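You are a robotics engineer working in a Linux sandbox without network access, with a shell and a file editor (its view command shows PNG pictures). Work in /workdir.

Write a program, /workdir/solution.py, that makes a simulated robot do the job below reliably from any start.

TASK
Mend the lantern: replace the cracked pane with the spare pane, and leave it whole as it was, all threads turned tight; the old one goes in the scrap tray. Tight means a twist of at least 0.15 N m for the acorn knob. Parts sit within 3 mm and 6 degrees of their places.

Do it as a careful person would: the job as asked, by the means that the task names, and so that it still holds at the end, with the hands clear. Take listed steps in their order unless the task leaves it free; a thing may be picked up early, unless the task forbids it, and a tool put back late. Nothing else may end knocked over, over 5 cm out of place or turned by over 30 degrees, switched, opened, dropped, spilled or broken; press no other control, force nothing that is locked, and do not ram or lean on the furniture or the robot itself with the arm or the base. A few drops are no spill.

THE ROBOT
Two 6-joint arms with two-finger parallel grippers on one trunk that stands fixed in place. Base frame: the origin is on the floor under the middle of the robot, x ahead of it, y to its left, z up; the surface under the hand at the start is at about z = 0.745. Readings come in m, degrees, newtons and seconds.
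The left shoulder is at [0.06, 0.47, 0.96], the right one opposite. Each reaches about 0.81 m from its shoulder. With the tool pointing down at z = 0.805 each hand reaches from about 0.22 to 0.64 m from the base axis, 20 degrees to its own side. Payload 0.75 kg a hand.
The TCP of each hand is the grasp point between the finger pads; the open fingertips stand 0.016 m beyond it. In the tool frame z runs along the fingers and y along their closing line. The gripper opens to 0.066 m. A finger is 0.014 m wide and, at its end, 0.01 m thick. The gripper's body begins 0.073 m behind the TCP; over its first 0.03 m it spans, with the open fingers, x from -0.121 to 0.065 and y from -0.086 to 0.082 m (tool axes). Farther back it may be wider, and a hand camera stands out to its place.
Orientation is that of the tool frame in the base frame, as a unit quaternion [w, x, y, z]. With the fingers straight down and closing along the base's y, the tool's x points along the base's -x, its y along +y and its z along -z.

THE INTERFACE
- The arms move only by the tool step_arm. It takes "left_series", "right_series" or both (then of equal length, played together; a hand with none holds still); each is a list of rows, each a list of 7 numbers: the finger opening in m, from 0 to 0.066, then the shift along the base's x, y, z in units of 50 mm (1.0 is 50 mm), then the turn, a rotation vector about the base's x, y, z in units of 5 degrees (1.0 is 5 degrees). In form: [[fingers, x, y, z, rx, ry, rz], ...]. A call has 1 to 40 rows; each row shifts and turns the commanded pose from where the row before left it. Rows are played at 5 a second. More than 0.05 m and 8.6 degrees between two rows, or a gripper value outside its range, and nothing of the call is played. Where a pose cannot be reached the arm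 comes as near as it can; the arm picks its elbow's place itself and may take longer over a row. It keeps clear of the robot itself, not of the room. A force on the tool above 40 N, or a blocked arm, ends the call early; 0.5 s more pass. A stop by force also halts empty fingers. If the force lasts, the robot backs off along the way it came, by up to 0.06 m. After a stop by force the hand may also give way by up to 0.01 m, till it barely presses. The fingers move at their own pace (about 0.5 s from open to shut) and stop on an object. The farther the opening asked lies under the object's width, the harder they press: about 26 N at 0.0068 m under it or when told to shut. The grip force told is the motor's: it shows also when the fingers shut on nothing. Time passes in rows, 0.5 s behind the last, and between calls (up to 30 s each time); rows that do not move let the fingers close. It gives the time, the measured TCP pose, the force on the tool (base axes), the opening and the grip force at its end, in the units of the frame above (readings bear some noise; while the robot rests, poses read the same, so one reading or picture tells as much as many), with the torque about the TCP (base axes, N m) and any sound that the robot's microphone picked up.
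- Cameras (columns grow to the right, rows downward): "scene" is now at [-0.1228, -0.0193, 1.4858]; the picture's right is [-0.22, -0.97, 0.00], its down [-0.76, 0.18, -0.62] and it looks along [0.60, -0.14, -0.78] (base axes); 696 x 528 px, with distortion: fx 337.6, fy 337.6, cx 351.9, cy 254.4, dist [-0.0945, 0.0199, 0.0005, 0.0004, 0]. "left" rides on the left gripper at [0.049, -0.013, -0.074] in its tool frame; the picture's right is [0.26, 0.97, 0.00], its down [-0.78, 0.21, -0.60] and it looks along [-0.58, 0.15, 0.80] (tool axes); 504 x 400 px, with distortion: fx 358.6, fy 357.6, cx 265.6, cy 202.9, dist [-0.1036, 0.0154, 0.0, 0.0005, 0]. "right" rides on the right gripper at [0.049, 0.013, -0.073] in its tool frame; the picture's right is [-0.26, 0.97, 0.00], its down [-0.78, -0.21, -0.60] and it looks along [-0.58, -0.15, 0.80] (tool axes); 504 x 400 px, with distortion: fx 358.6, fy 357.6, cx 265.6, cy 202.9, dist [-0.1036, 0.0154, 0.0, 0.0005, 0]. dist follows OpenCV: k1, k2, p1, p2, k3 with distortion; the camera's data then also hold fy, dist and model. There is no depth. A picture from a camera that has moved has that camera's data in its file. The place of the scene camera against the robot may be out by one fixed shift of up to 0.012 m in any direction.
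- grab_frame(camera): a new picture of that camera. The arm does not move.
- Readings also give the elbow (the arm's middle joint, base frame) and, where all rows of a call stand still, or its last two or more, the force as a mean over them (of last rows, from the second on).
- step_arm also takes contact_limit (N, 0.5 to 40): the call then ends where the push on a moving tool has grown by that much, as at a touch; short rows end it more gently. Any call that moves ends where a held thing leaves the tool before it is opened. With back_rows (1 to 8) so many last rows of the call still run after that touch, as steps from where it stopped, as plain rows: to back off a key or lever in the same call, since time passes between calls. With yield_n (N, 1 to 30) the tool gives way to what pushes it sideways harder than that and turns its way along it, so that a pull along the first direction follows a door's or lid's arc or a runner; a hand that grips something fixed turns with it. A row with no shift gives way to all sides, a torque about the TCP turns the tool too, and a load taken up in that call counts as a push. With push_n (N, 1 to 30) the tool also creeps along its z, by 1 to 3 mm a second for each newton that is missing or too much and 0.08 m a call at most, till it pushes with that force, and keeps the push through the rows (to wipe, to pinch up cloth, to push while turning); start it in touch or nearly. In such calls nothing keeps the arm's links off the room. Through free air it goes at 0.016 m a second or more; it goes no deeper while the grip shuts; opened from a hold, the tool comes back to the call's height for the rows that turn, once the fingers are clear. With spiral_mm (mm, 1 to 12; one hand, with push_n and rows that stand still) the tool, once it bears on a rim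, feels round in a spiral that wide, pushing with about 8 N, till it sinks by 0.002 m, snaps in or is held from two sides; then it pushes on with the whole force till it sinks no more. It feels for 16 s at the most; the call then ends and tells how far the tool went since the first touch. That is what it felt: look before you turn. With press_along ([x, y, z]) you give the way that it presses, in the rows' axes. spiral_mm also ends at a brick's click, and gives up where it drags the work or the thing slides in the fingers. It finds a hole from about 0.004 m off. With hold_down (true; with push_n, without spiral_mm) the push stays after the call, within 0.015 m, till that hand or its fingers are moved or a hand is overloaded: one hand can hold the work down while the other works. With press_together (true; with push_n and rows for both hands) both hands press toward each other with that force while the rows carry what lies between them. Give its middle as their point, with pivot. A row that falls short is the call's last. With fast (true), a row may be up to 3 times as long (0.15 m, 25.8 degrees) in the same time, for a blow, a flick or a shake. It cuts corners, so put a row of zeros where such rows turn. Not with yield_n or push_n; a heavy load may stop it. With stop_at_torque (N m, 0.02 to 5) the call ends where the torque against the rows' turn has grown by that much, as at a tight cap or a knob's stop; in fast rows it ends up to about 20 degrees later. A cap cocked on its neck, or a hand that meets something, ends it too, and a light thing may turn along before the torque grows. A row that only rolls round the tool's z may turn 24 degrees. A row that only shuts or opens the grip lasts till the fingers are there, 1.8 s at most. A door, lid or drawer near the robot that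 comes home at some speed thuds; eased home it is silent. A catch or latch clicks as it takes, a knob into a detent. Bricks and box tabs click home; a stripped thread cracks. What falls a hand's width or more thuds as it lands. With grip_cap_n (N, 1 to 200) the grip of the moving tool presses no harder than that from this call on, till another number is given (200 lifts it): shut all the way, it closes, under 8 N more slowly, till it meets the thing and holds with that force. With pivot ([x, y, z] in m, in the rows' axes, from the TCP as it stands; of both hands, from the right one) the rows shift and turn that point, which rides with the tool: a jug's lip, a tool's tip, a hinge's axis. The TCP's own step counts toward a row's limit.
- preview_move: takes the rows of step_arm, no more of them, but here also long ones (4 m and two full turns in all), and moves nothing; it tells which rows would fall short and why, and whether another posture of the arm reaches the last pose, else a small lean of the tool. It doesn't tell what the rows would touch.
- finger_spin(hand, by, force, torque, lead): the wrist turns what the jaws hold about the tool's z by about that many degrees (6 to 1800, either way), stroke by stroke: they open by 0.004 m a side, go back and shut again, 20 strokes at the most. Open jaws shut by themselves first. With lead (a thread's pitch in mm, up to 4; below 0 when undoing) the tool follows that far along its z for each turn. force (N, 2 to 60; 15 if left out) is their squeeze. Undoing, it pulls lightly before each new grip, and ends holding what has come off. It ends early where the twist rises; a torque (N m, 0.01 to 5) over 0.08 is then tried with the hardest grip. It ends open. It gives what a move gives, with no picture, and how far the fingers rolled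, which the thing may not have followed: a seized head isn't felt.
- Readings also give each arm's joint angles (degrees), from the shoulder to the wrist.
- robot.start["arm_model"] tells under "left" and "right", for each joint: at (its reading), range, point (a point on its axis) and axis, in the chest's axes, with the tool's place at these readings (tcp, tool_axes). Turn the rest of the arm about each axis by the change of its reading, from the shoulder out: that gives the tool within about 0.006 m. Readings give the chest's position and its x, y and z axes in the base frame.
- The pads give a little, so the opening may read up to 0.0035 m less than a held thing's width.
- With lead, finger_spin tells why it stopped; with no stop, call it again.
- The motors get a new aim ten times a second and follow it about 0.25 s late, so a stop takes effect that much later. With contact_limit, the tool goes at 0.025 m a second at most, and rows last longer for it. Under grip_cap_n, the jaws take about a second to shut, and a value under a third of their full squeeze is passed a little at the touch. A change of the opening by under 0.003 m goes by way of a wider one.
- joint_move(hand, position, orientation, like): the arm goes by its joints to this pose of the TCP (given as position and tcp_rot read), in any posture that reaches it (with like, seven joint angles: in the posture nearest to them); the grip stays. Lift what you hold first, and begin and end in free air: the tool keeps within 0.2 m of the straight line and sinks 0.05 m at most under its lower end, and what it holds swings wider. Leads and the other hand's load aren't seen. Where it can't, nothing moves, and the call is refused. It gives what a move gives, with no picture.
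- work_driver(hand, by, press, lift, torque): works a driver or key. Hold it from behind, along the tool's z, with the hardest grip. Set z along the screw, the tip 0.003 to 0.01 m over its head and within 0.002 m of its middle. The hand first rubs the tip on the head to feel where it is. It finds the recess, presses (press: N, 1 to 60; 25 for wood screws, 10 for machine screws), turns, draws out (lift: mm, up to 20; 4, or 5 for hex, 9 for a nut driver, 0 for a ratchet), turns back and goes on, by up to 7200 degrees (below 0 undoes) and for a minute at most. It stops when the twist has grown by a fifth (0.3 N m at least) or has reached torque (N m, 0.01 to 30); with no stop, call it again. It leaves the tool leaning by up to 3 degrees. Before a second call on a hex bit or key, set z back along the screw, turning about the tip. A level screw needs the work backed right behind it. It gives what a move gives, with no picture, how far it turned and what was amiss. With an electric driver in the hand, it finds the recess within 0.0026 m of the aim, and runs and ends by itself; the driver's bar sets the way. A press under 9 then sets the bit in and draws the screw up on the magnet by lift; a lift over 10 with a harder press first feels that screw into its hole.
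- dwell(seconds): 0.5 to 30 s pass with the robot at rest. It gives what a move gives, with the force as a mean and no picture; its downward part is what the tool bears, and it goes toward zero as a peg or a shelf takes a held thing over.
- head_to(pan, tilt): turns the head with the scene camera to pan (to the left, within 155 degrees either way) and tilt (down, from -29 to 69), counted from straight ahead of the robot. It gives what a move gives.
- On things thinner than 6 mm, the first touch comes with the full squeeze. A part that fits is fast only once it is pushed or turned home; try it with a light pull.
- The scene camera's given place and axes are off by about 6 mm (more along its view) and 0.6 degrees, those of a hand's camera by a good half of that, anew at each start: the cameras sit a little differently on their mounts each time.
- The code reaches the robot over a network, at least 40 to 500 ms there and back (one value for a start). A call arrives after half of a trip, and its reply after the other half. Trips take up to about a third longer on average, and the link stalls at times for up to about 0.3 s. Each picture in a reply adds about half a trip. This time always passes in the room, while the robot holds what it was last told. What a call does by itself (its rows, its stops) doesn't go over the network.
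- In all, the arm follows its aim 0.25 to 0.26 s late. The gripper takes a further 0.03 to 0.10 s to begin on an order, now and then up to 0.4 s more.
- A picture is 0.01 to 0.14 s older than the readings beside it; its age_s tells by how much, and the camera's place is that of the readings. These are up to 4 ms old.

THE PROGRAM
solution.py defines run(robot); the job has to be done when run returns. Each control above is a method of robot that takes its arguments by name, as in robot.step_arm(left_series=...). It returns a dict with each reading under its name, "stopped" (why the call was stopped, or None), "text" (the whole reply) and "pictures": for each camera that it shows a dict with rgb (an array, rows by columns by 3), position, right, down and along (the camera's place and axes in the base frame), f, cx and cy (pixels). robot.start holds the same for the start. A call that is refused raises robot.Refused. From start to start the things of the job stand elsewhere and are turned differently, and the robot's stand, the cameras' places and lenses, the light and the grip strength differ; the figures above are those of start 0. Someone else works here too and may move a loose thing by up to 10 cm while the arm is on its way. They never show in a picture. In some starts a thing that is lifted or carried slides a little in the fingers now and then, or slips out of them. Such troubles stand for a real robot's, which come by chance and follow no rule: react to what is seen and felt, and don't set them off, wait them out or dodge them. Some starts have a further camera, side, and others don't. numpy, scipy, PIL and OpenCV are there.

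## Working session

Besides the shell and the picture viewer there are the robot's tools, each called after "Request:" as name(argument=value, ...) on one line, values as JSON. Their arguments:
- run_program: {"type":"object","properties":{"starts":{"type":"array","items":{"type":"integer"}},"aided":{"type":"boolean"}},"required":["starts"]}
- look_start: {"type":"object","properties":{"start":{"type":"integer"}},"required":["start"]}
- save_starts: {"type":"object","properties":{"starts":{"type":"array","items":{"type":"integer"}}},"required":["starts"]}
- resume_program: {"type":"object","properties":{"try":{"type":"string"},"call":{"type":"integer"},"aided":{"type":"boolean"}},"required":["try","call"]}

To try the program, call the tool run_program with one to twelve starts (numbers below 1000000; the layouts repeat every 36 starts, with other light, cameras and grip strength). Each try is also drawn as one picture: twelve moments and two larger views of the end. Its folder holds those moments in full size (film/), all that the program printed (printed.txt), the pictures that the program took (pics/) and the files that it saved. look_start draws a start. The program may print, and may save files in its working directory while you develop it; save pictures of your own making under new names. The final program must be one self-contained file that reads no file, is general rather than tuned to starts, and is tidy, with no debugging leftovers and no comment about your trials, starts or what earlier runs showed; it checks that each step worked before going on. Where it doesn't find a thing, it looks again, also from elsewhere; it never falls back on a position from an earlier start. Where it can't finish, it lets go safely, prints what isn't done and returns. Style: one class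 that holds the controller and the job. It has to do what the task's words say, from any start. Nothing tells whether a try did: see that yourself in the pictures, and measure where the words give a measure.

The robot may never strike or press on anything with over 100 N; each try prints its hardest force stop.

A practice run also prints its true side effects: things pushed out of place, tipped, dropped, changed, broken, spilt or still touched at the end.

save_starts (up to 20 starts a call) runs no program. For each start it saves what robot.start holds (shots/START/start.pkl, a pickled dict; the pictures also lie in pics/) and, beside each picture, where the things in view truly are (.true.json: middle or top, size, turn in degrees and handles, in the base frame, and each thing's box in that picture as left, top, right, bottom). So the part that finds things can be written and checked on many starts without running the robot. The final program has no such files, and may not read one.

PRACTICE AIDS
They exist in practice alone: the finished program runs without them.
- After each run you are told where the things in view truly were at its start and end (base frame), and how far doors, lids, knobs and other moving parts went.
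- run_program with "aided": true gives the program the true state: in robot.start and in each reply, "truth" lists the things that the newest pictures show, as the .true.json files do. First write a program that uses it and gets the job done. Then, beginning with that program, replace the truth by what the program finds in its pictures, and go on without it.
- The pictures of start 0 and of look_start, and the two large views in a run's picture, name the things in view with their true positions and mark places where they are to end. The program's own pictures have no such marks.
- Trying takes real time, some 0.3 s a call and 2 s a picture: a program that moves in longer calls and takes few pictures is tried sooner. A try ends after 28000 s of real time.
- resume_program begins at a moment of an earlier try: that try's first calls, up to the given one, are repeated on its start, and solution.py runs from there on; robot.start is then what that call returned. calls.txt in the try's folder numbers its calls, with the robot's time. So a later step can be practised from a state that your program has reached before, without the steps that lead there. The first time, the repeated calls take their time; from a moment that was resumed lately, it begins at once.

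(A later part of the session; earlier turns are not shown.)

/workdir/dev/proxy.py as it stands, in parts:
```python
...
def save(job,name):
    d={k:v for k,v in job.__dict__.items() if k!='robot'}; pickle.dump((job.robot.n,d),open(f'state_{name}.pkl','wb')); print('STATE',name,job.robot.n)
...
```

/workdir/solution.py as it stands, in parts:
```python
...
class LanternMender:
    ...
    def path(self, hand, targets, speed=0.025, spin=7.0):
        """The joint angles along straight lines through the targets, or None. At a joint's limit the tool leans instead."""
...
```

View /workdir/dev/check235.png

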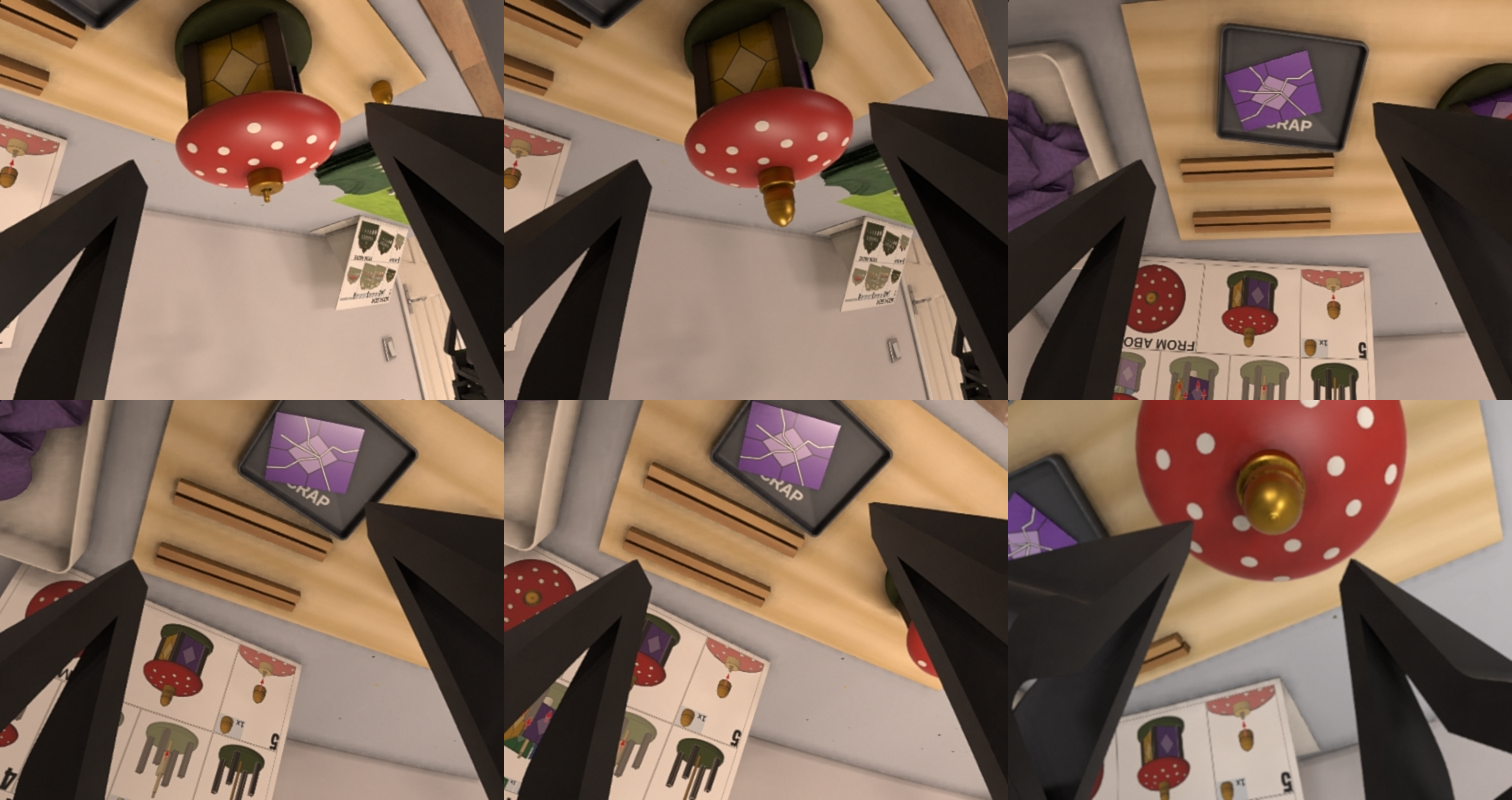

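```bash
cd /workdir; sed -n 900,1370p solution.py
```

```text
        balls = apply(tool, HAND_BALLS[:, :3])[:, None]
        aside, above = np.linalg.norm(balls[..., :2] - columns[:, :2], axis=2) - columns[:, 2], balls[..., 2] - BOARD_Z - columns[:, 3]
        return (np.hypot(aside.clip(0), above.clip(0)) - HAND_BALLS[:, 3:]).min()

    def easy(self, hand, tool):
        """Whether the hand takes this pose with reach, wrist roll and room to spare."""
        roll = wrap(heading(tool[:, 0]) - self.facing(hand, tool[:3, 3]))
        return self.stretch(hand, tool) < FULL_STRETCH - 0.003 and abs(roll) < 125 and self.clearance(tool) > 0.005

    def handiest(self, hand, tools, then=None):
        """Of several tool poses, the one with room round the hand and an easy posture, also after a further turn if one is given."""
        def cost(tool):
            q = self.joints_for(hand, tool, self.arms[hand].q)
            cramped = max(0.025 - self.clearance(tool), 0) + max(self.stretch(hand, tool) - 0.575, 0)
            return 30 * cramped + 0.1 * abs(q[5]) + 0.1 * abs(q[3]) + 5 * max(0.5 - q[4], 0) + 5 * max(abs(q[5]) - 2.7, 0) + max(abs(q[3]) - 1.6, 0)

        ranked = sorted(tools, key=cost if then is None else lambda tool: cost(tool) + cost(tool @ then))
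        return next((tool for tool in ranked if self.can_reach(hand, tool)), ranked[0])

    # Looking

    def look(self, camera):
        """A picture with its camera's pose. Open fingers in it calibrate a hand camera's mount."""
        picture = self.robot.grab_frame(camera=camera)["pictures"][camera]
        view = SimpleNamespace(rgb=np.asarray(picture["rgb"]), focal=np.array([picture["f"], picture.get("fy", picture["f"])]),
                               centre=np.array([picture["cx"], picture["cy"]]), dist=np.array(picture.get("dist", np.zeros(5)), float))
        if camera in HANDS:
            arm = self.arms[camera]
            view.rgb = np.clip(view.rgb * arm.gain + 0.5, 0, 255).astype(np.uint8)
            if arm.mount_quality < 0.9 and arm.width > 0.06 and self.home is None:
                mount, quality = fit_mount(view, camera, arm.width)
                if quality > max(arm.mount_quality, 0.6):
                    arm.mount, arm.mount_quality = mount, quality
            view.hand, view.q = camera, arm.q
            view.pose = self.where(camera) @ arm.mount
        else:
            view.pose = pose(picture["position"], square(np.transpose([picture[key] for key in ("right", "down", "along")])))
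        return view

    def balance(self, view, roof):
        """Lessens the colour cast of a hand's camera, by the white dots of the roof."""
        colours = sample(view.rgb, project(view, apply(inv(view.pose) @ roof, DOTS))[None])[0] + 1
        white = np.median(colours[colours[:, 1] > 0.82 * colours[:, 1].max()], axis=0)
        self.arms[view.hand].gain *= np.clip(WHITE * white[1] / white, 0.8, 1.25) ** 0.5

    def viewpoint(self, hand, point, distance, swing, lean, floor):
        """The tool pose from which the hand's camera sees the point; it leans more where the arm is too short."""
        mount, sight = self.arms[hand].mount, PAST_PANE if self.arms[hand].load == "pane" else BETWEEN_FINGERS
        for lean in np.arange(lean, 61, 3):
            T = tool_pose((0, 0, 0), self.facing(hand, point) + swing, lean)
            ray = (T @ mount)[:3, :3] @ unit(sight)
            T[:3, 3] = point - apply(T @ mount, distance * unit(sight))
            T[:3, 3] += max(floor - T[2, 3], 0) / ray[2] * ray
            if self.stretch(hand, T) < EASY_STRETCH:
                break
        return T

    def look_at(self, hand, point, distance, swing=0.0, lean=0.0):
        """Looks at a point with a hand's camera, from as near the asked side as the arm can."""
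        for share in (1.0, 0.75, 0.5, 0.25, 0.0):
            target = self.viewpoint(hand, np.asarray(point), distance, share * swing, share * lean, CLEAR_Z[self.arms[hand].load])
            if self.can_reach(hand, target):
                break
        self.travel(hand, target, opening=OPEN)
        return self.look(hand)

    def find(self, spot, hands):
        """Looks over the board from one place after another till spot finds its thing; None if it never does."""
        for hand in hands:
            side = 1 if hand == "left" else -1
            for x, y, swing in ((0.45, 0.12, 0), (0.45, -0.05, 0), (0.33, 0.2, 30), (0.45, 0.28, 30), (0.33, 0.02, -20), (0.52, 0.1, -35)):
                found = spot(self.look_at(hand, (x, y * side, BOARD_Z + 0.03), 0.42, swing * side))
                if found is not None:
                    break
            self.park(hand)
            if found is not None:
                return found
        return None

    def spot_roof(self, view):
        """The roof's pose if the view shows it within an arm's reach, which rules out its picture on the leaflet."""
        def plausible(T):
            posed = tilt(T) < (25 if self.roof is None else 85) and -0.14 < T[2, 3] - BOARD_Z < 0.08
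            return posed and min(self.reach(hand, T @ shift(*ROOF_MIDDLE)) for hand in HANDS) < 0.75

        roof = find_roof(view, plausible)
        return None if roof is None else view.pose @ roof

    def see_roof(self, hand, guess):
        """The roof as the hand's camera sees it now: by its dots, near the guess or anywhere, or else by its outline."""
        view = self.look(hand)
        for looseness in (0.02, 0.07, None):
            roof = track_roof(view, guess, looseness) if looseness else self.spot_roof(view)
            if roof is not None:
                return roof
        roof, quality = fit_solids([view], ROOF, guess, [4, 4, 8, 0.5, 0.5, 0.1])
        if quality < 0.35:
            raise RuntimeError("the roof is not where it was")
        return roof

    def spot_frame(self, view):
        """The open frame's pose if the view shows it near its last place."""
        near = np.arange(-0.14, 0.141, 0.007)
        places = grid(self.lantern[0, 3] + near, self.lantern[1, 3] + near, BOARD_Z, heading(self.lantern[:, 0]) + np.arange(-45, 46, 9))
        guess, _ = search_solids([view], SOUND_PANES, places)
        frame, quality = fit_solids([view], FRAME, guess, [6, 6, 1, 0.5, 0.5, 6])
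        return upright(frame, (0, 0, 0.1)) if quality > 0.5 else None

    def see_frame(self, views, solids=FRAME, blockers=()):
        """The frame's exact pose, from views of it at its known place."""
        frame, quality = fit_solids(views, solids, self.lantern, [3, 3, 1, 0.5, 0.5, 3], blockers)
        if quality < 0.45:
            raise RuntimeError("the frame is not where it was")
        return frame

    def spot_tray(self, view):
        """The scrap tray's pose if the view shows it."""
        places = grid(np.arange(0.22, 0.66, 0.012), np.arange(-0.46, 0.24, 0.012), BOARD_Z, range(0, 180, 15))
        guess, score = search_solids([view], TRAY, places[apart(places, self.lantern) > 0.11], tray_likeness)
        tray, quality = max((fit_solids([view], TRAY, guess @ turn(z=yaw), [8, 8, 1, 0.3, 0.3, 6]) for yaw in (0, 90)), key=lambda fit: fit[1])
        return upright(tray, (0, 0, 0)) if score > 0.3 and quality > 0.45 else None

    def spot_spare(self, view):
        """The pose of the spare pane if the view shows it standing in the rack."""
        places = grid(np.arange(0.26, 0.7, 0.008), np.arange(-0.42, 0.28, 0.008), BOARD_Z + 0.046, range(-135, -44, 15))
        guess, score = search_solids([view], RACKED_PANE, places[apart(places, self.lantern) > 0.09])
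        spare, quality = fit_solids([view], RACKED_PANE, guess, [8, 8, 1, 2, 1, 6])
        return spare if score > 0.25 and quality > 0.45 else None

    def see_knob(self, views, guesses):
        """The knob's pose, from the guess that suits the views best; None where it is not seen."""
        middle, seen = apply(guesses[0], KNOB_MIDDLE), []
        for view in views:
            near = [polygon for polygon in patches(brass_mask(view.rgb)) if np.linalg.norm(under(view, polygon, middle[2]) - middle) < 0.03]
            seen += [(view, max(near, key=cv2.contourArea))] if near else []
        if not seen:
            return None
        score, knob = max((match_patches(seen, KNOB[0], guess) for guess in guesses), key=lambda fit: fit[0])
        return pose(fit_solids(views, KNOB, knob, [2, 2, 1, 1, 1, 0.1])[0][:3, 3], knob[:3, :3]) if score > 0.55 else None

    def study_knob(self, hand, place):
        """Looks from several sides at what may be the knob, to tell whether it stands or lies."""
        views = [self.look_at(hand, (*place[:2, 3], BOARD_Z), 0.25, swing) for swing in (-40, 40, 0)]
        return self.see_knob(views, [shift(*place[:2, 3], z) @ T for z in (BOARD_Z, TABLE_Z) for T in KNOB_POSTURES])

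    def spot_knob(self, view):
        """The loose knob's pose if a brass patch in the view proves to be the knob on a closer look."""
        others = [(LANTERN[0], self.lantern)] + ([] if self.roof_on or self.roof is None else [(ROOF[0], self.roof)])
        fits = [max((match_patches([(view, polygon)], KNOB[0], shift(z=BOARD_Z) @ T) for T in KNOB_POSTURES[::2]), key=lambda fit: fit[0])
                for polygon in patches(brass_mask(view.rgb))]
        for score, place in sorted(fits, key=lambda fit: -fit[0]):
            behind = any(hidden(apply(inv(T), view.pose[:3, 3]), apply(inv(T) @ place, [KNOB_MIDDLE]), body)[0] for body, T in others)
            within_reach = place[0, 3] > TRUNK_X + 0.07 and self.reach(view.hand, place) < 0.7
            knob = self.study_knob(view.hand, place) if score > 0.48 and within_reach and not behind else None
            if knob is not None:
                return knob
        return None

    def knob_on_rod(self):
        """Tells by a look from the side whether the knob is on top of the lantern."""
        hand = self.nearer(self.lantern)
        view = self.look_at(hand, apply(self.lantern, (0, 0, 0.14)), 0.22, 0, 35)
        self.park(hand)
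        roof = self.spot_roof(view)
        points = apply(inv(view.pose) @ (self.lantern if roof is None else roof), KNOB[0].points * 0.3 + (0, 0, 0.178))
        return sample(brass_mask(view.rgb), project(view, points)[None]).mean() > 0.4

    def find_lantern(self):
        """Finds the roof by its dots, and the frame by its outline where the roof is off."""
        fixed = (self.spot_roof(self.look(camera)) for camera in ("scene", "side") if camera in self.robot.start["pictures"])
        roof = next((roof for roof in fixed if roof is not None), None) if self.lantern is None else None
        roof = self.find(self.spot_roof, HANDS) if roof is None else roof
        if roof is None:
            raise RuntimeError("the roof was not found")
        self.roof_on = self.roof is None or (abs(roof[2, 3] - BOARD_Z) < 0.007 and tilt(roof) < 5)
        if self.roof_on:
            self.lantern = upright(roof, ROOF_MIDDLE)
            return
        self.roof = roof
        frame = self.lantern if self.roof_in_way() else self.find(self.spot_frame, HANDS[::-1])
        if frame is None:
            raise RuntimeError("the lantern was not found")
        self.lantern = frame

    def calibrate(self):
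        """Fits each arm's joint offsets so that all views of the roof agree. Gives each view's misfit."""
        middle = shift(*ROOF_MIDDLE)

        def placed(x):
            return [shift(*step[:2]) @ T @ turn(z=step[2]) for T, step in zip(self.placings, x[18:].reshape(-1, 3))]

        def misfit(x):
            errors, places, faults = [], placed(x), dict(zip(HANDS, x[:18].reshape(2, 9)))
            for view, roof, placing in self.sightings:
                arm, fault = self.arms[view.hand], faults[view.hand]
                seen = shift(*fault[6:]) @ forward(arm, view.q + fault[:6])[0] @ arm.mount @ roof
                errors.append(gap(seen @ middle, places[placing] @ middle) / np.r_[[0.0005] * 3, [0.003] * 3])
            return np.r_[np.ravel(errors), 0.7 * x[:18] / spread, x[18:] / np.tile([1, 1, 100], len(places))]

        spread = np.tile(np.r_[np.radians([1, 0.7, 0.7, 2.5, 2.5, 2.5]), [0.003] * 3], 2)
        first = np.concatenate([np.r_[arm.offsets, arm.base] for arm in self.arms.values()] + [np.zeros(3 * len(self.placings))])
        fit = least_squares(misfit, first, x_scale=[1e-3] * 18 + [1e-3, 1e-3, 0.1] * len(self.placings), loss="soft_l1", f_scale=2, max_nfev=25)
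        misfits = abs(fit.fun[:6 * len(self.sightings)]).reshape(-1, 6).max(1)
        for arm, fault in zip(self.arms.values(), fit.x[:18].reshape(2, 9)):
            arm.offsets, arm.base = fault[:6], fault[6:]
        self.placings = placed(fit.x)
        return misfits

    def study_lantern(self, viewpoints):
        """Looks at the roof from several sides with both hands, and calibrates the arms on it."""
        earlier = len(self.sightings)
        for hand in HANDS:
            for distance, swing, lean in viewpoints:
                view = self.look_at(hand, apply(self.lantern, ROOF_MIDDLE), distance, swing, lean)
                roof = self.spot_roof(view)
                if roof is not None:
                    self.sightings.append((view, inv(view.pose) @ roof, len(self.placings)))
                    self.lantern = upright(roof, ROOF_MIDDLE)
                    self.balance(view, roof)
            self.park(hand)
        self.placings.append(self.lantern)
        hands = [view.hand for view, _, _ in self.sightings[earlier:]]
        if min(map(hands.count, HANDS)) < len(viewpoints) - 2 or self.calibrate()[earlier:].max() > 8:
            del self.sightings[earlier:], self.placings[-1]
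            self.calibrate()
            raise RuntimeError("the views of the lantern do not agree")
        self.lantern = self.placings[-1]

    def survey_board(self):
        """Finds the tray and the spare pane, and maps the free part of the board."""
        for hand, y in (("left", 0.18), ("right", -0.16)):
            self.board_views += [self.look_at(hand, (x, y, BOARD_Z), 0.45, swing) for x, swing in ((0.42, 30 * np.sign(y)), (0.47, 0))]
            self.park(hand)
        for name, spot in (("tray", self.spot_tray), ("spare", self.spot_spare))[:1 + self.spare_racked]:
            found = spot(self.board_views[-1])
            found = self.find(spot, HANDS[::-1]) if found is None else found
            if found is not None:
                setattr(self, name, found)
            elif getattr(self, name) is None:
                raise RuntimeError(f"the {name} was not found")
        views = [view for view, _, _ in self.sightings] + self.board_views
        for view in views:
            view.pose = self.where(view.hand, view.q) @ self.arms[view.hand].mount
        self.cells, self.room, self.beyond = map_board(views, self.lantern, self.tray)

    # The whole lantern

    def survey(self):
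        """Finds the lantern, calibrates the arms on it, and finds the rest."""
        for hand in HANDS:
            self.sync(hand)
            self.park(hand)
        self.find_lantern()
        self.study_lantern([(0.3, 0, 15), (0.24, 40, 10), (0.22, 0, 0), (0.24, -40, 10), (0.2, 0, 35), (0.17, 0, 15)])
        self.survey_board()

    def work_place(self):
        """A free place and a heading at which both hands can work on the lantern."""
        left, right = self.reach("left", self.cells) - 0.545, self.reach("right", self.cells) - 0.635
        strain = np.maximum(left, right).clip(-0.015) + 10 * (left - 0.012).clip(0) + 10 * (right - 0.065).clip(0)
        squeeze = self.cells[:, 1, 3] + 0.21 - self.cells[self.room > 0.01, 1, 3].max()
        distance = apart(self.cells, self.lantern)
        cost = strain + 2 * (0.085 - self.room).clip(0) + 5 * (0.075 - self.room).clip(0) + 2 * squeeze.clip(0) + 0.05 * distance
        askew = wrap(self.facing("right", self.lantern[:3, 3]) + 3 - heading(self.lantern[:, 0]))
        if cost[distance.argmin()] < cost.min() + 0.025 and abs(askew) < 10:
            return self.lantern
        place = self.cells[cost.argmin()]
        return place @ turn(z=self.facing("right", place[:3, 3]) + 3)

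    def approach_roof(self, hand, roof, hold, height=1.8):
        """Brings the open hand to its hold on the roof or the knob, following the roof if it has moved."""
        if self.stretch(hand, roof @ hold) > FULL_STRETCH + 0.006:
            raise RuntimeError("the roof is out of reach")
        self.travel(hand, roof @ shift(z=0.05) @ hold, opening=0.05)
        for _ in range(4):
            seen = self.see_roof(hand, roof)
            moved, roof = apart(seen @ shift(*ROOF_MIDDLE), roof @ shift(*ROOF_MIDDLE)), level(seen, ROOF_MIDDLE)
            if moved > 0.02:
                break
            if moved < 0.006:
                self.settle(hand, roof @ shift(z=0.025) @ hold, 2, 4, 2, tries=3)
                seen = level(self.see_roof(hand, roof), ROOF_MIDDLE)
                if apart(seen @ shift(*ROOF_MIDDLE), roof @ shift(*ROOF_MIDDLE)) > 0.006:
                    break
                self.settle(hand, seen @ hold, 0.9, height, 1, tries=8)
                return seen
            self.move(hand, roof @ shift(z=0.05) @ hold)
        raise RuntimeError("the roof has moved")

    def stand_lantern(self, hand, seen):
        """Stands the held lantern upright where its foot is seen, and lets go."""
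        self.lantern = upright(seen, (0, 0, 0))
        self.settle(hand, shift(z=-0.001) @ self.lantern @ inv(seen) @ self.where(hand), 2, 2, 1.5, tries=4)
        self.release(hand)

    def carry_lantern(self, place):
        """Moves the lantern by its knob, so low that the board can share its weight."""
        if apart(self.lantern, place) < 0.01 and abs(wrap(heading(place[:, 0]) - heading(self.lantern[:, 0]))) < 5:
            return
        waist, lift = (0, 0, KNOB_SEAT + KNOB_WAIST), shift(z=0.012)

        def awkwardness(choice):
            hand, hold = choice
            tools = [lift @ T @ hold for T in (self.lantern, place)]
            swing = max(abs(wrap(heading(T[:, 0]) - self.facing(hand, T[:3, 3]))) for T in tools)
            return tilt(hold @ turn(x=180)) + 0.05 * swing + 2000 * max(*(self.stretch(hand, T) - 0.58 for T in tools), 0) + 3 * (hand == "right")

        holds = [tool_pose(waist, azimuth, lean) for azimuth in range(0, 360, 10) for lean in range(0, 36, 5)]
        hand, hold = min(itertools.product(HANDS, holds), key=awkwardness)
        arm = self.arms[hand]
        self.take(hand, "lantern", self.approach_roof(hand, self.lantern, hold, 2.5))
        self.home = self.lantern if self.home is None else self.home
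        self.settle(hand, lift @ self.lantern @ arm.hold, 3.5, 4, 1.6, tries=2)
        halfway = nudge(self.lantern, gap(place, self.lantern) / 2)
        halfway[:3, 3] = self.cells[(self.room.clip(0, 0.075) - 0.3 * apart(self.cells, halfway)).argmax(), :3, 3]
        self.move(hand, lift @ halfway @ arm.hold, lift @ place @ arm.hold, speed=0.012, spin=4)
        self.stand_lantern(hand, self.see_roof(hand, self.carried(hand)))
        self.back_off(hand)
        seen = self.see_roof(hand, self.lantern)
        self.lantern = upright(seen, ROOF_MIDDLE)
        self.park(hand)
        if tilt(seen) > 4 or apart(self.lantern, place) > 0.018:
            raise RuntimeError("the lantern does not stand where it was to go")

    def bring_lantern(self):
        """Moves the lantern to where both hands reach it, and measures it there."""
        self.carry_lantern(self.work_place())
        self.study_lantern([(0.24, 30, 10), (0.2, -20, 20), (0.17, 0, 15)])
        self.home = self.lantern if self.home is None else self.home

    def return_lantern(self):
        """Puts the lantern back where it stood, or as near to that as the tray allows."""
        near = np.arange(-0.1, 0.101, 0.005)
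        places = grid(self.home[0, 3] + near, self.home[1, 3] + near, BOARD_Z, [heading(self.home[:, 0])])
        aside = np.linalg.norm((abs(apply(inv(self.tray), places[:, :3, 3])[:, :2]) - TRAY_HALF).clip(0), axis=1)
        self.carry_lantern(places[(apart(places, self.home) + 10 * (0.074 - aside).clip(0)).argmin()])

    # The knob

    def knob_pose(self, rise):
        """The left tool's pose on the lantern's axis, with the knob this far above its seat."""
        return tool_pose(apply(self.lantern, (0, 0, KNOB_SEAT + KNOB_WAIST + rise)), heading(self.where("left")[:, 0]))

    def follow_lantern(self):
        """Updates the lantern's place from the left hand's camera. Gives its height over the board and how far it has turned."""
        seen = self.see_roof("left", self.lantern)
        turned = abs(wrap(heading(seen[:, 0]) - heading(self.lantern[:, 0])))
        self.lantern = upright(seen, (0, 0, KNOB_SEAT))
        return seen[2, 3] - BOARD_Z, turned

    def approach_knob(self):
        """Brings the open left hand round the knob on the rod."""
        waist = apply(self.lantern, (0, 0, KNOB_SEAT + KNOB_WAIST))
        hold = inv(self.lantern) @ tool_pose(waist, self.facing("left", waist))
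        self.lantern = upright(self.approach_roof("left", self.lantern, hold, 4), ROOF_MIDDLE)

    def regrip_knob(self, angle, rise, force=20):
        """Lets the knob go, rolls the wrist to an angle and grips again."""
        self.grip("left", 0.045)
        self.spin("left", angle)
        self.settle("left", self.knob_pose(rise), 1, 2.5, 1.2, tries=8)
        self.pinch("left", "lantern", force)

    def stroke(self, angle, press, **options):
        """Turns the gripped knob, pressing down so that the lantern stays put. Tells whether the thread held against it."""
        self.bear("left", press)
        stopped = self.spin("left", angle, **options)
        if not stopped:
            self.drags.append(abs(self.arms["left"].twist))
            self.bear("left", 0)
        return self.follow_lantern()[1] > 12 or stopped

    def knob_holds(self):
        """A light pull on the gripped knob: tells whether the lantern comes with it."""
        grasp = self.where("left")
        self.settle("left", shift(z=0.011) @ grasp, 1.7, 3, 1.6, tries=6)
        if self.follow_lantern()[0] < 0.003:
            return False
        self.settle("left", grasp, 1.7, 1.5, 1.6, tries=4)
        self.bear("left", 0)
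        self.follow_lantern()
        return True

    def lift_knob(self):
        """Takes the gripped knob off the rod if two pulls show that it is free. Tells whether it was."""
        if self.knob_holds() or self.knob_holds():
            return False
        self.take("left", "knob", self.where("left") @ inv(tool_pose((0, 0, KNOB_WAIST), 0)))
        self.back_off("left", 0.02)
        self.spin("left", 0)
        return True

    def unscrew_knob(self):
        """Breaks the knob loose and turns it, stroke by stroke, till it comes off."""
        self.approach_knob()
        for press in (14, 20, 26):
            self.regrip_knob(-160, 0, 200)
            if not self.stroke(-120, press, speed=6):
                break
        for number in range(16):
            self.regrip_knob(-160, min(0.0009 * number, 0.006))
            self.stroke(160, 8)
            if number >= 6 and self.lift_knob():
                return
        raise RuntimeError("the knob does not come off")

    def free_spots(self, hand):
        """Free places on the board, with how far each lies within reach of this hand and the left one, and its room."""
        margin = np.min([0.55 - self.reach("left", self.cells), 0.58 - self.reach(hand, self.cells), apart(self.cells, self.lantern) - 0.165], axis=0)
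        usable = np.nonzero((margin > min(-0.02, margin[self.room > 0.02].max() - 0.06)) & (self.room > 0.02))[0][::3]
        return self.cells[usable], margin[usable], self.room[usable]

    def parking_spots(self, hand="left"):
        """Two free places, for the knob and for the roof."""
        cells, margin, room = self.free_spots(hand)
        knob, roof = np.minimum(margin, room - 0.035), np.minimum(margin + 0.005, room - 0.055)
        if self.knob is not None:
            return self.knob, cells[np.minimum(roof, apart(cells, self.knob) - 0.115).argmax()]
        both = np.minimum(np.minimum.outer(knob, roof), apart(cells[:, None], cells) - 0.115)
        i, j = np.unravel_index((both + 0.1 * np.add.outer(knob, roof)).argmax(), both.shape)
        return cells[i], cells[j]

    def knob_grasp(self, hand, knob, leans):
        """A grasp that leans no more than reach and room ask for. On a lying knob it leans toward the tip if it can, so as to stand it up."""
        if tilt(knob) < 45:
            waist = apply(knob, (0, 0, KNOB_WAIST))
            choices = [[tool_pose(waist, self.facing(hand, waist) + swing, lean) for swing in range(-135, 136, 15)] for lean in leans]
        else:
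            ways = [zip((180, 0), KNOB_LEANS)]
            ways += [[(about, lean) for about in (skew, -skew, 180 + skew, 180 - skew)] for skew in (0, 15, 30, 45) for lean in leans]
            middle, tip = apply(knob, KNOB_MIDDLE), heading(knob[:, 2])
            choices = [[tool_pose(middle, tip + about, lean) @ shift(-0.003, 0, -0.01) for about, lean in way] for way in ways]
        grasps = [self.handiest(hand, tools) for tools in choices]
        merits = [(self.stretch(hand, T) < FULL_STRETCH and self.can_reach(hand, T)) + min(self.clearance(T), 0.005) for T in grasps]
        return grasps[np.argmax(merits - 0.0012 * np.arange(len(grasps)))]

    def take_knob(self, hand, leans):
        """Grips the loose knob and lifts it. Only views from well above it correct its place."""
        arm, hold = self.arms[hand], inv(self.knob) @ self.knob_grasp(hand, self.knob, leans)
        self.travel(hand, self.knob @ hold @ shift(z=-0.045), opening=0.05)
        for distance in (0.025, 0.0):
            view = self.look(hand)
            knob = self.see_knob([view], [turn(z=yaw) @ self.knob for yaw in ((0,) if tilt(self.knob) < 45 else (0, -7, 7, -14, 14))])
            steep = view.pose[2, 2] < -0.55
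            if knob is None or apart(knob, self.knob) > (0.015 if steep else 0.03):
                raise RuntimeError("the knob has moved")
            self.knob = knob if steep else self.knob
            self.settle(hand, self.knob @ hold @ shift(z=-distance), 0.7 + 40 * distance, 1.5 + 60 * distance)
        self.take(hand, "knob", self.knob)
        arm.hold = arm.hold @ shift(y=apply(inv(arm.hold), KNOB_MIDDLE)[1])
        self.knob = None
        self.back_off(hand, 0.012)
        self.draw_back(hand, 0.03)

    def put_knob(self, hand):
        """Puts the held knob on a free spot: upright if the hand can lean far enough, else on its side and ready for a leaning grasp."""
        hold, spots = self.arms[hand].hold, [self.parking_spots(hand)[0]]
        needed = np.degrees(np.arctan2(-hold[2, 0], -hold[2, 2]))
        if abs(needed) > 10:
            cells, margin, room = self.free_spots(hand)
            spots += list(cells[(margin > -0.01) & (room > 0.035)][::7])
        lean = later = np.clip(needed, *KNOB_LEANS)
        if abs(needed - lean) > 25 or abs(hold[2, 1]) > 0.35:
            lean, later = needed - 92 * np.sign(needed), KNOB_LEANS[int(needed < 0)]
        points = [apply(spot, (0, 0, KNOB_WAIST)) for spot in spots]
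        tools = [tool_pose(point, self.facing(hand, point) + swing, lean) for point in points for swing in range(-135, 136, 15)]
        place = self.handiest(hand, tools, turn(y=lean - later)) @ inv(hold)
        place[2, 3] += BOARD_Z - apply(place, KNOB[0].points)[:, 2].min()
        self.travel(hand, shift(z=0.025) @ place @ hold)
        self.set_down(hand, place)
        self.back_off(hand, 0.04)
```

```bash
cd /workdir; sed -n 1370,1817p solution.py
```

```text
        self.back_off(hand, 0.04)
        self.knob = self.study_knob(hand, place)
        self.park(hand)

    def stand_knob(self):
        """Sees to it that the knob stands upright where the left hand can take it from straight above."""
        for number in range(5):
            if self.knob is None:
                raise RuntimeError("the knob was not found")
            handy = self.reach("left", self.knob) < EASY_STRETCH and apart(self.knob, self.lantern) > 0.14
            if tilt(self.knob) < 45 and (handy or number):
                return
            hand = self.nearer(self.knob)
            self.take_knob(hand, (0, 15, 30, 45))
            self.put_knob(hand)
        raise RuntimeError("the knob does not stand up")

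    def remove_knob(self):
        """Takes the knob off the rod and stands it on the board."""
        if self.knob_on:
            if apart(self.lantern, self.placings[-1]) > 0.04:
                self.bring_lantern()
            self.unscrew_knob()
            self.put_knob("left")
        self.stand_knob()

    def start_knob(self):
        """Sets the knob on the rod and turns it in till a light pull shows that the thread has taken."""
        hand, arm = "left", self.arms["left"]
        self.travel(hand, tool_pose(apply(self.lantern, (0, 0, KNOB_SEAT + KNOB_WAIST + 0.035)), self.facing(hand, self.lantern[:3, 3])))
        for aside in ((0, 0), (0, 0), (1.3, 0), (-1.3, 0), (0, 1.3), (0, -1.3)):
            self.settle(hand, self.knob_pose(0.024), 2, 3, 2, tries=3)
            self.spin(hand, 160)
            self.follow_lantern()
            seat = pose(apply(self.lantern, (0, 0, KNOB_SEAT))) @ turn(z=heading(self.carried(hand)[:, 0]))
            seat[:3, 3] += self.where(hand)[:3, :2] @ aside / 1000
            for rise, tries in ((0.016, 12), (0.012, 4), (0.009, 3)):
                self.align(hand, shift(z=rise) @ seat, arm.hold, [0.5, 0.5, 1.5, 1, 1, 3], tries)
            self.touch_down(hand, 4)
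            arm.load, self.knob_on = None, True
            self.stroke(-160, 6, speed=10)
            if self.knob_holds() or self.knob_holds():
                return
            arm.load, self.knob_on = "knob", False
        raise RuntimeError("the knob does not take its thread")

    def tighten_knob(self):
        """Winds the wrist up against the seated knob till the twist, less the friction, is well above tight."""
        hand, arm = "left", self.arms["left"]
        for press in (16, 22, 28):
            self.regrip_knob(0, 0, 200)
            self.bear(hand, press)
            twists = []
            for _ in range(30):
                self.spin(hand, np.degrees(arm.aim[5]) - 1.5)
                twists.append(-arm.twist - np.median(self.drags))
                if len(twists) > 2 and np.mean(twists[-3:]) > 1.45 * TIGHT:
                    self.bear(hand, 0)
                    return
            self.bear(hand, 0)
            self.follow_lantern()
        raise RuntimeError("the knob does not get tight")

    def fit_knob(self):
        """Screws the knob on tight, and checks by a look that it and the roof are seated."""
        if self.knob_on:
            self.approach_knob()
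            self.regrip_knob(160, 0.003)
            self.lift_knob()
        else:
            self.stand_knob()
            self.take_knob("left", (0,))
        if self.holds("left"):
            self.start_knob()
        for number in range(14):
            self.regrip_knob(160, max(0.005 - 0.0009 * number, 0))
            if self.stroke(-160, 12, stop_at_torque=0.2):
                break
        self.tighten_knob()
        self.release("left")
        self.back_off("left")
        self.park("left")
        error, rise = self.inspect()
        if rise > 0.0025 or abs(error[5]) > 5.5:
            self.remove_knob()
            self.fit_roof()
            raise RuntimeError("the knob or the roof was not in its seat")

    # The roof

    def roof_hold(self, flat=None, lean=12):
        """A hold on two flats of the roof's collar; unless told, on those that suit the roof's place on the frame."""
        if flat is None:
            flat = (self.facing("left", self.lantern[:3, 3]) - heading(self.lantern[:, 0])) // 45
        return tool_pose((0, 0, 0.153), 45 * (flat + 0.5), lean) @ shift(z=-0.0095)

    def watch_point(self, hand, point, swing, others):
        """A view of the point from as near as the other hand, at any of its poses, allows."""
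        for distance in np.arange(0.19, 0.45, 0.01):
            T = self.viewpoint(hand, point, distance, swing, 30, 0.9)
            if min(hand_gap(T, other) for other in others) > 0.03:
                break
        return T

    def lift_roof(self):
        """Draws the roof up off the rod, while the right hand's camera checks that the frame stays down."""
        hand, hold = "left", self.roof_hold()
        roof = self.approach_roof(hand, self.lantern, hold)
        self.lantern, grasp = upright(roof, ROOF_MIDDLE), roof @ hold
        self.travel("right", self.watch_point("right", apply(self.lantern, (0, 0, 0.1)), 0, [grasp, shift(z=0.075) @ grasp]))
        self.take(hand, "roof", roof)
        self.bear(hand, 0)
        for rise in (0.01, 0.035):
            self.settle(hand, shift(z=rise) @ grasp, 1.3, 3, 1.2, tries=4)
        view, lifted = self.look("right"), self.carried(hand)
        down, up = (fit_solids([view], FRAME, T, [3, 3, 1, 0.5, 0.5, 3], [(ROOF, lifted)])[1] for T in (self.lantern, lifted))
        if up > max(down, 0.3):
            self.set_down(hand, roof)
            raise RuntimeError("the frame rises with the roof")
        self.settle(hand, shift(z=0.075) @ grasp, 1.7, 3, 1.2, tries=3)

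    def roof_in_way(self):
        """Whether the loose roof lies on the frame or close against it."""
        return not self.roof_on and apart(self.roof @ shift(*ROOF_MIDDLE), self.lantern) < 0.14

    def put_roof(self, hand):
        """Puts the held roof on a free spot, turned as it was on the frame or as nearly so as the hand can."""
        arm, spot = self.arms[hand], shift(z=-ROOF_RIM) @ self.parking_spots(hand)[1]
        places = [spot @ turn(z=heading(self.lantern[:, 0]) + yaw) for yaw in sorted(range(-180, 180, 20), key=abs)]
        fitting = [T for T in places if self.easy(hand, T @ arm.hold) and self.can_reach(hand, T @ arm.hold)]
        place = fitting[0] if fitting else self.handiest(hand, [T @ arm.hold for T in places]) @ inv(arm.hold)
        self.travel(hand, shift(z=0.03) @ place @ arm.hold)
        arm.hold = inv(self.see_roof(hand, self.carried(hand))) @ self.where(hand)
        self.set_down(hand, place)
        self.back_off(hand)
        self.roof = self.see_roof(hand, place)
        self.park(hand)

    def remove_roof(self):
        """Gets the roof onto a free spot within the left hand's reach: off the frame, or from where it has fallen or been moved to."""
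        if self.roof_on:
            self.lift_roof()
            self.put_roof("left")
        elif self.roof_in_way() or tilt(self.roof) > 10 or not self.easy("left", self.roof @ self.roof_hold()):
            roof, middle = level(self.roof, ROOF_MIDDLE), self.roof @ shift(*ROOF_MIDDLE)
            hand = "left" if self.reach("left", middle) < 0.61 else self.nearer(middle)
            grasps = [self.handiest(hand, [roof @ self.roof_hold(flat, lean) for flat in range(8)]) for lean in (12, 24, 36)]
            grasp = next((T for T in grasps if self.stretch(hand, T) < EASY_STRETCH), grasps[-1])
            self.take(hand, "roof", self.approach_roof(hand, roof, inv(roof) @ grasp))
            self.back_off(hand, 0.04)
            self.put_roof(hand)

    def take_roof(self):
        """Measures the frame from where the hand will hold the roof over it, then picks the roof up."""
        hand, hold = "left", self.roof_hold()
        self.lantern = self.see_frame([self.look_at(hand, apply(self.lantern, (0, 0, 0.1)), 0.2, 0, 12)], GLAZED_FRAME)
        views = []
        for rise in (0.09, 0.03):
            self.travel(hand, shift(z=rise) @ self.lantern @ hold, 0.93)
            views.append(self.look(hand))
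        self.lantern = upright(self.see_frame(views, GLAZED_FRAME), (0, 0, KNOB_SEAT))
        self.take(hand, "roof", self.approach_roof(hand, level(self.roof, ROOF_MIDDLE), hold))
        self.back_off(hand, 0.03)

    def lower_roof(self, rises):
        """Lowers the held roof along the rod, and lets go once it rests on the posts."""
        hand, arm = "left", self.arms["left"]
        for number, rise in enumerate(rises):
            if number < 2:
                arm.hold = inv(self.see_roof(hand, self.carried(hand))) @ self.where(hand)
            self.align(hand, self.lantern @ shift(z=0.14 + rise), shift(z=-0.14) @ arm.hold, [0.7, 0.7, 1.8, 0.9, 0.9, 1], 12 if number < 2 else 4)
            if self.carried(hand)[2, 3] > BOARD_Z + rise + 0.005:
                self.touch_down(hand)
                break
        self.bear(hand, 0)
        if self.see_roof(hand, self.carried(hand))[2, 3] > BOARD_Z + 0.008:
            raise RuntimeError("the roof does not slide down the rod")
        self.release(hand)
        self.roof_on = True
        self.back_off(hand)
        self.follow_lantern()
        self.park(hand)

    def inspect(self):
        """A look from the side. Gives the roof's error against the frame, and the knob's height over its seat."""
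        view = self.look_at("right", apply(self.lantern, (0, 0, 0.12)), 0.22, 0, 35)
        self.park("right")
        roof = self.spot_roof(view)
        if roof is None:
            raise RuntimeError("the roof is not where it was")
        self.lantern = upright(roof, (0, 0, KNOB_SEAT))
        frame, quality = fit_solids([view], GLAZED_FRAME, self.lantern, [1.5, 1.5, 1.5, 0.5, 0.5, 6], [(ROOF, roof)])
        if quality < 0.3:
            raise RuntimeError("the frame is not seen under the roof")
        knob, _ = fit_solids([view], KNOB, roof @ shift(z=KNOB_SEAT + 0.002), [0.5, 0.5, 4, 0.5, 0.5, 0.1])
        self.lantern = upright(frame, (0, 0, KNOB_SEAT))
        return gap(inv(frame) @ roof @ shift(*ROOF_MIDDLE), shift(*ROOF_MIDDLE)) / MM_DEG, apply(inv(roof), knob[:3, 3])[2] - KNOB_SEAT

    def fit_roof(self):
        """Puts the roof on, and sets it right till a look shows it square on the frame."""
        hand = "left"
        if not self.roof_on:
            self.remove_roof()
            self.take_roof()
            self.travel(hand, shift(z=0.085) @ self.lantern @ self.arms[hand].hold)
            self.lower_roof((0.065, 0.045, 0.04, 0.035, 0.03, 0.025, 0.02, 0.012, 0.006, 0.002))
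        for _ in range(3):
            if (abs(self.inspect()[0]) < [6, 6, 2.6, 2, 2, 3.5]).all():
                return
            self.take(hand, "roof", self.approach_roof(hand, self.lantern, self.roof_hold()))
            self.lower_roof((0.007, 0.005, 0.002))
        raise RuntimeError("the roof does not sit square on the frame")

    # The panes

    def see_slot(self):
        """Looks at the open frame with the right hand's camera. Gives the pose of the pane in its grooves, or None."""
        point, askew = apply(self.lantern, (0, 0, 0.09)), wrap(heading(self.lantern[:, 0]) - self.facing("right", self.lantern[:3, 3]))
        view = self.look_at("right", point, 0.22, askew - 33, 25)
        self.lantern = frame = self.see_frame([view])
        guess, _ = search_solids([view], PANE, np.array([frame @ SLOT @ shift(z=rise) for rise in np.arange(0, 0.09, 0.003)]))
        fits = [fit_solids([view], PANE, T, [0.3, 0.3, 3, 0.3, 1, 0.3], [(FRAME, frame)]) for T in (frame @ SLOT, guess)]
        pane, quality = max(fits, key=lambda fit: fit[1])
        self.lantern = self.see_frame([self.look_at("right", point, 0.17, askew, 20)])
        return self.lantern @ inv(frame) @ pane if quality > 0.45 else None

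    def pane_hold(self):
        """A hold on a pane's top edge, leaning as far as the arm needs to draw the pane out of the frame."""
        holds = [tool_pose((0, 0, 0.042), 0, lean) for lean in range(30, 46, 3)]
        return next((hold for hold in holds if self.stretch("right", self.lantern @ SLOT @ shift(z=0.12) @ hold) < EASY_STRETCH), holds[-1])

    def take_pane(self, pane, rises):
        """Grips a standing pane by its top edge and draws it straight up."""
        hand, grasp = "right", pane @ self.pane_hold()
        self.travel(hand, shift(z=0.03) @ grasp, 0.96, opening=0.018)
        self.settle(hand, shift(z=0.025) @ grasp, 1.7, 3)
        self.settle(hand, grasp)
        self.take(hand, "pane", pane)
        self.bear(hand, 0)
        for rise in rises:
            self.settle(hand, shift(z=rise) @ grasp, 1.3, 4, tries=3)

    def lay_pane(self, places):
        """Sets the held pane's lower edge down, leaning over one of the places, and lets it tip flat."""
        hand, hold = "right", self.arms["right"].hold
        for lean in (45, 36):
            leaning = [shift(0, 0.04 * side, 0.005) @ turn(x=lean * side) @ shift(z=0.046) for side in (-1, 1)]
            target = self.handiest(hand, [place @ T @ hold for place in places for T in leaning])
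            if self.clearance(target) > 0.008:
                break
        self.travel(hand, shift(z=0.05) @ target)
        self.settle(hand, shift(z=0.002) @ target, 3, 2, 3, tries=4)
        self.release(hand)
        self.grip(hand, 0.03)
        self.draw_back(hand, 0.04)

    def pane_in_tray(self):
        """Tells by a look whether a purple pane lies in the tray."""
        view = self.look_at("right", self.tray[:3, 3], 0.25)
        floor = grid(np.arange(-0.068, 0.069, 0.004), np.arange(-0.056, 0.057, 0.004), 0.006, [0])[:, :3, 3]
        return (sample(likeness(view.rgb, PURPLE), project(view, apply(inv(view.pose) @ self.tray, floor))[None]) > 0.2).mean() > 0.15

    def scrap_pane(self):
        """Draws the cracked pane out and lays it in the tray."""
        if not self.holds("right"):
            pane = self.see_slot()
            if pane is None and self.pane_moved:
                self.undone += [] if self.pane_in_tray() else ["put the cracked pane in the scrap tray"]
                return
            if pane is None:
                raise RuntimeError("the cracked pane is not seen in the frame")
            self.pane_moved = True
            self.take_pane(pane, (0.01, 0.025, 0.045, 0.07, 0.09, 0.11))
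        tray = self.spot_tray(self.look_at("right", self.tray[:3, 3], 0.4))
        tray = self.find(self.spot_tray, HANDS[::-1]) if tray is None else tray
        if tray is None:
            raise RuntimeError("the tray was not found")
        self.tray = tray
        self.lay_pane([tray @ turn(z=yaw) for yaw in (0, 180, 12, -12, 168, 192, 70, 90, 110, 250, 270, 290)])
        if not self.pane_in_tray():
            raise RuntimeError("the cracked pane is not seen in the tray")

    def take_spare(self):
        """Measures the spare pane in its rack and takes it."""
        views = [self.look_at("right", self.spare[:3, 3], 0.22, swing, 20) for swing in (-40, 20, -10)]
        views = [view for view in views if fit_solids([view], RACKED_PANE, self.spare, [4, 4, 2, 2, 1, 3])[1] > 0.6]
        if not views:
            raise RuntimeError("the spare pane is not where it was")
        self.spare, _ = fit_solids(views, RACKED_PANE, self.spare, [4, 4, 2, 2, 1, 3])
        self.take_pane(self.spare, (0.01, 0.03))
        self.spare_racked = False

    def watch_pane(self, swing):
        """The left tool's pose for watching the pane go in, clear of the right hand all the way down."""
        mouth = self.lantern @ MOUTH
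        way_down = [mouth @ shift(z=z) @ self.pane_hold() for z in (0.075, 0.05, 0, -0.048)]
        return self.watch_point("left", apply(mouth, (0, 0, -0.013)), swing, way_down)

    def see_pane(self, spread=(2, 2, 2, 2, 2, 1.5)):
        """Measures the held pane against the frame, in two views of the left hand's camera."""
        arm, views = self.arms["right"], []
        self.swings = self.swings[::-1]
        for swing in self.swings:
            self.move("left", self.watch_pane(swing))
            view, tool = self.look("left"), self.where("right")
            frame, quality = fit_solids([view], FRAME, self.lantern, [4, 4, 2, 1, 1, 2], [(PANE, self.carried("right"))])
            if quality < 0.45:
                raise RuntimeError("the frame is not where it was")
            view.pose = inv(tool) @ self.lantern @ inv(frame) @ view.pose
            views.append(view)
        pane, quality = fit_solids(views, PANE, inv(arm.hold), spread, [(FRAME, inv(tool) @ self.lantern)])
        if quality < 0.5:
            raise RuntimeError("the pane is not seen in the hand")
        arm.hold = inv(pane)

    def pane_at(self):
        """The held pane's lower edge against the mouth of the grooves, in mm and degrees."""
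        return gap(inv(self.lantern @ MOUTH) @ self.carried("right") @ shift(z=-0.046), np.eye(4)) / MM_DEG

    def aim_pane(self, along, across, height, tip, limits, tries=12, only_down=False):
        """Brings the held pane's lower edge to a place over the grooves, in mm, tipped in its own plane."""
        target = self.lantern @ MOUTH @ pose(np.array([along, across, height]) / 1000) @ turn(y=-tip)
        self.align("right", target, shift(z=0.046) @ self.arms["right"].hold, limits, tries, only_down)

    def enter_slot(self, across):
        """Tries to bring the pane into the grooves, one corner first. Tells whether both corners are in."""
        self.aim_pane(1.2, across, 8, 5, [1.2, 0.8, 2, 1, 1, 0.4])
        self.see_pane()
        self.aim_pane(1.2, across, 6, 5, [0.8, 0.35, 1.5, 1, 1.2, 0.3], 20)
        for along, height, tip in ((1.2, 3, 5), (1, 0, 5), (-0.2, -1, 5), (0, -4, 5), (0, -7, 3)):
            self.aim_pane(along, across, height, tip, [0.8, 0.7, 1.2, 1.5, 1.5, 0.5], 4, only_down=True)
            if self.pane_at()[2] > height + 2.5:
                break
        self.bear("right", 0)
        self.see_pane()
        along, across, height, _, tip, _ = self.pane_at()
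        if abs(across) < 2 and height + 0.61 * abs(tip) < -2:
            return True
        self.aim_pane(along, across, 10, -tip, [1.5, 1.5, 2, 2, 2, 1], 4)
        self.see_pane()
        return False

    def insert_pane(self):
        """Slides the held pane down its grooves and lets go."""
        hand = "right"
        self.travel(hand, self.lantern @ MOUTH @ shift(z=0.076) @ self.arms[hand].hold)
        self.travel("left", self.watch_pane(self.swings[1]))
        self.see_pane((4, 2, 4, 2, 6, 1.5))
        self.aim_pane(1, 0, 14, 5, [2, 2, 2, 1, 1, 1])
        if not any(self.enter_slot(across) for across in (0.4, 0.4, 1.0, -0.2, 0.4)):
            raise RuntimeError("the pane does not go into its grooves")
        for height in (-11, -20, -35, -55, -75, -90):
            self.aim_pane(0.2, 0.4, height, 0, [1.2, 1.2, 3.5, 1, 0.8, 0.8], 3, only_down=True)
        self.touch_down(hand)
        self.release(hand)
        self.back_off(hand, 0.04)
        self.park("left")

    def fit_pane(self):
        """Puts the spare pane in, and presses it down till a look shows it seated."""
        hand = "right"
        if self.spare_racked:
            self.take_spare()
        if self.holds(hand):
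            self.insert_pane()
        for _ in range(3):
            pane = self.see_slot()
            if pane is None:
                self.spare = self.find(self.spot_spare, HANDS[::-1])
                self.spare_racked = self.spare is not None
                raise RuntimeError("the spare pane is not seen in the frame")
            if apply(inv(self.lantern @ SLOT), pane[:3, 3])[2] < 0.003:
                self.park(hand)
                return
            self.take_pane(pane, ())
            self.touch_down(hand, 8)
            self.release(hand)
            self.back_off(hand, 0.04)
        raise RuntimeError("the spare pane does not go down to its seat")

    # The job

    def withdraw(self):
        """Frees and parks both hands, the one farther from the lantern first. Only a pane stays in its hand."""
        for hand, arm in self.arms.items():
            if arm.load == "lantern" and self.holds(hand):
                self.stand_lantern(hand, self.carried(hand))
            elif not self.holds(hand) and arm.opening < 0.01:
                self.release(hand)
        for hand in sorted(HANDS, key=lambda hand: 0 if self.lantern is None else -apart(self.where(hand), self.lantern)):
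            self.move(hand, self.route(hand, self.where(hand))[0], speed=0.015)
            if self.arms[hand].load == "knob":
                self.put_knob(hand)
            if self.arms[hand].load == "roof":
                self.put_roof(hand)
            self.park(hand)
            self.sync(hand)

    def take_stock(self):
        """Looks anew for everything that lies loose."""
        self.find_lantern()
        self.survey_board()
        self.knob_on = self.roof_on and self.knob_on_rod()
        self.knob = None if self.knob_on else self.find(self.spot_knob, HANDS)

    def attempt(self, step, tries=6):
        """Does a step, with a new look at everything before each further try. Tells whether it worked."""
        for number in range(tries):
            try:
                if number:
                    self.withdraw()
                if number and step != self.survey:
                    self.take_stock()
                step()
                return True
            except (RuntimeError, ValueError, cv2.error, self.robot.Refused) as trouble:
                print(f"{step.__name__.replace('_', ' ')}: {trouble}")
        return False

    def let_go(self):
        """Puts down what the hands hold, on a free part of the board, and parks them."""
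        self.withdraw()
        if self.holds("right"):
            free = np.minimum(self.room, apart(self.cells, self.lantern) - 0.08) - (self.reach("right", self.cells) - 0.5).clip(0)
            self.lay_pane([self.cells[free.argmax()] @ turn(z=yaw) for yaw in range(0, 360, 45)])
            self.park("right")

    def mend(self):
        """The whole job, step by step."""
        steps = [(self.survey, "find the lantern, the spare pane and the tray"),
                 (self.bring_lantern, "bring the lantern within reach of both hands"),
                 (self.remove_knob, "unscrew the knob"),
                 (self.remove_roof, "lift off the roof"),
                 (self.scrap_pane, "put the cracked pane in the scrap tray"),
                 (self.fit_pane, "slide the spare pane in"),
                 (self.fit_roof, "put the roof back on"),
                 (self.fit_knob, "screw the knob on tight"),
                 (self.return_lantern, "put the lantern back where it stood")]
        for number, (step, _) in enumerate(steps):
            if not self.attempt(step):
                self.undone += [words for _, words in steps[number:]]
                self.attempt(self.let_go, tries=2)
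                break
        print("Not done: " + "; ".join(self.undone) if self.undone else "The lantern is mended.")


def run(robot):
    LanternMender(robot).mend()
```

```bash
cd /workdir; ls runs/059_start232/pics | grep png | awk -F_ '$1>=145 && $1<=190'
python3 - <<'E'
from PIL import Image, ImageDraw
import glob, os
fs=[f for f in sorted(glob.glob('/workdir/runs/059_start232/pics/*.png')) if 155<=int(os.path.basename(f)[:3])<=186][:6]
ims=[Image.open(f).convert('RGB') for f in fs]
W,H=504,400
s=Image.new('RGB',(3*W,2*H))
for i,(f,im) in enumerate(zip(fs,ims)):
    im=im.resize((W,H)); ImageDraw.Draw(im).text((5,5),os.path.basename(f),fill='yellow'); s.paste(im,((i%3)*W,(i//3)*H))
s.save('/workdir/dev/check232.png')
E
python3 -m pyflakes solution.py 2>/dev/null; grep -nE "open\(|pickle|truth|imwrite|\.save\(|imread" solution.py; cmp solution.py runs/059_start232/solution.py && echo same-as-tried
```

```text
151_left.png
159_left.png
169_left.png
177_left.png
181_left.png
188_left.png
same-as-tried
```

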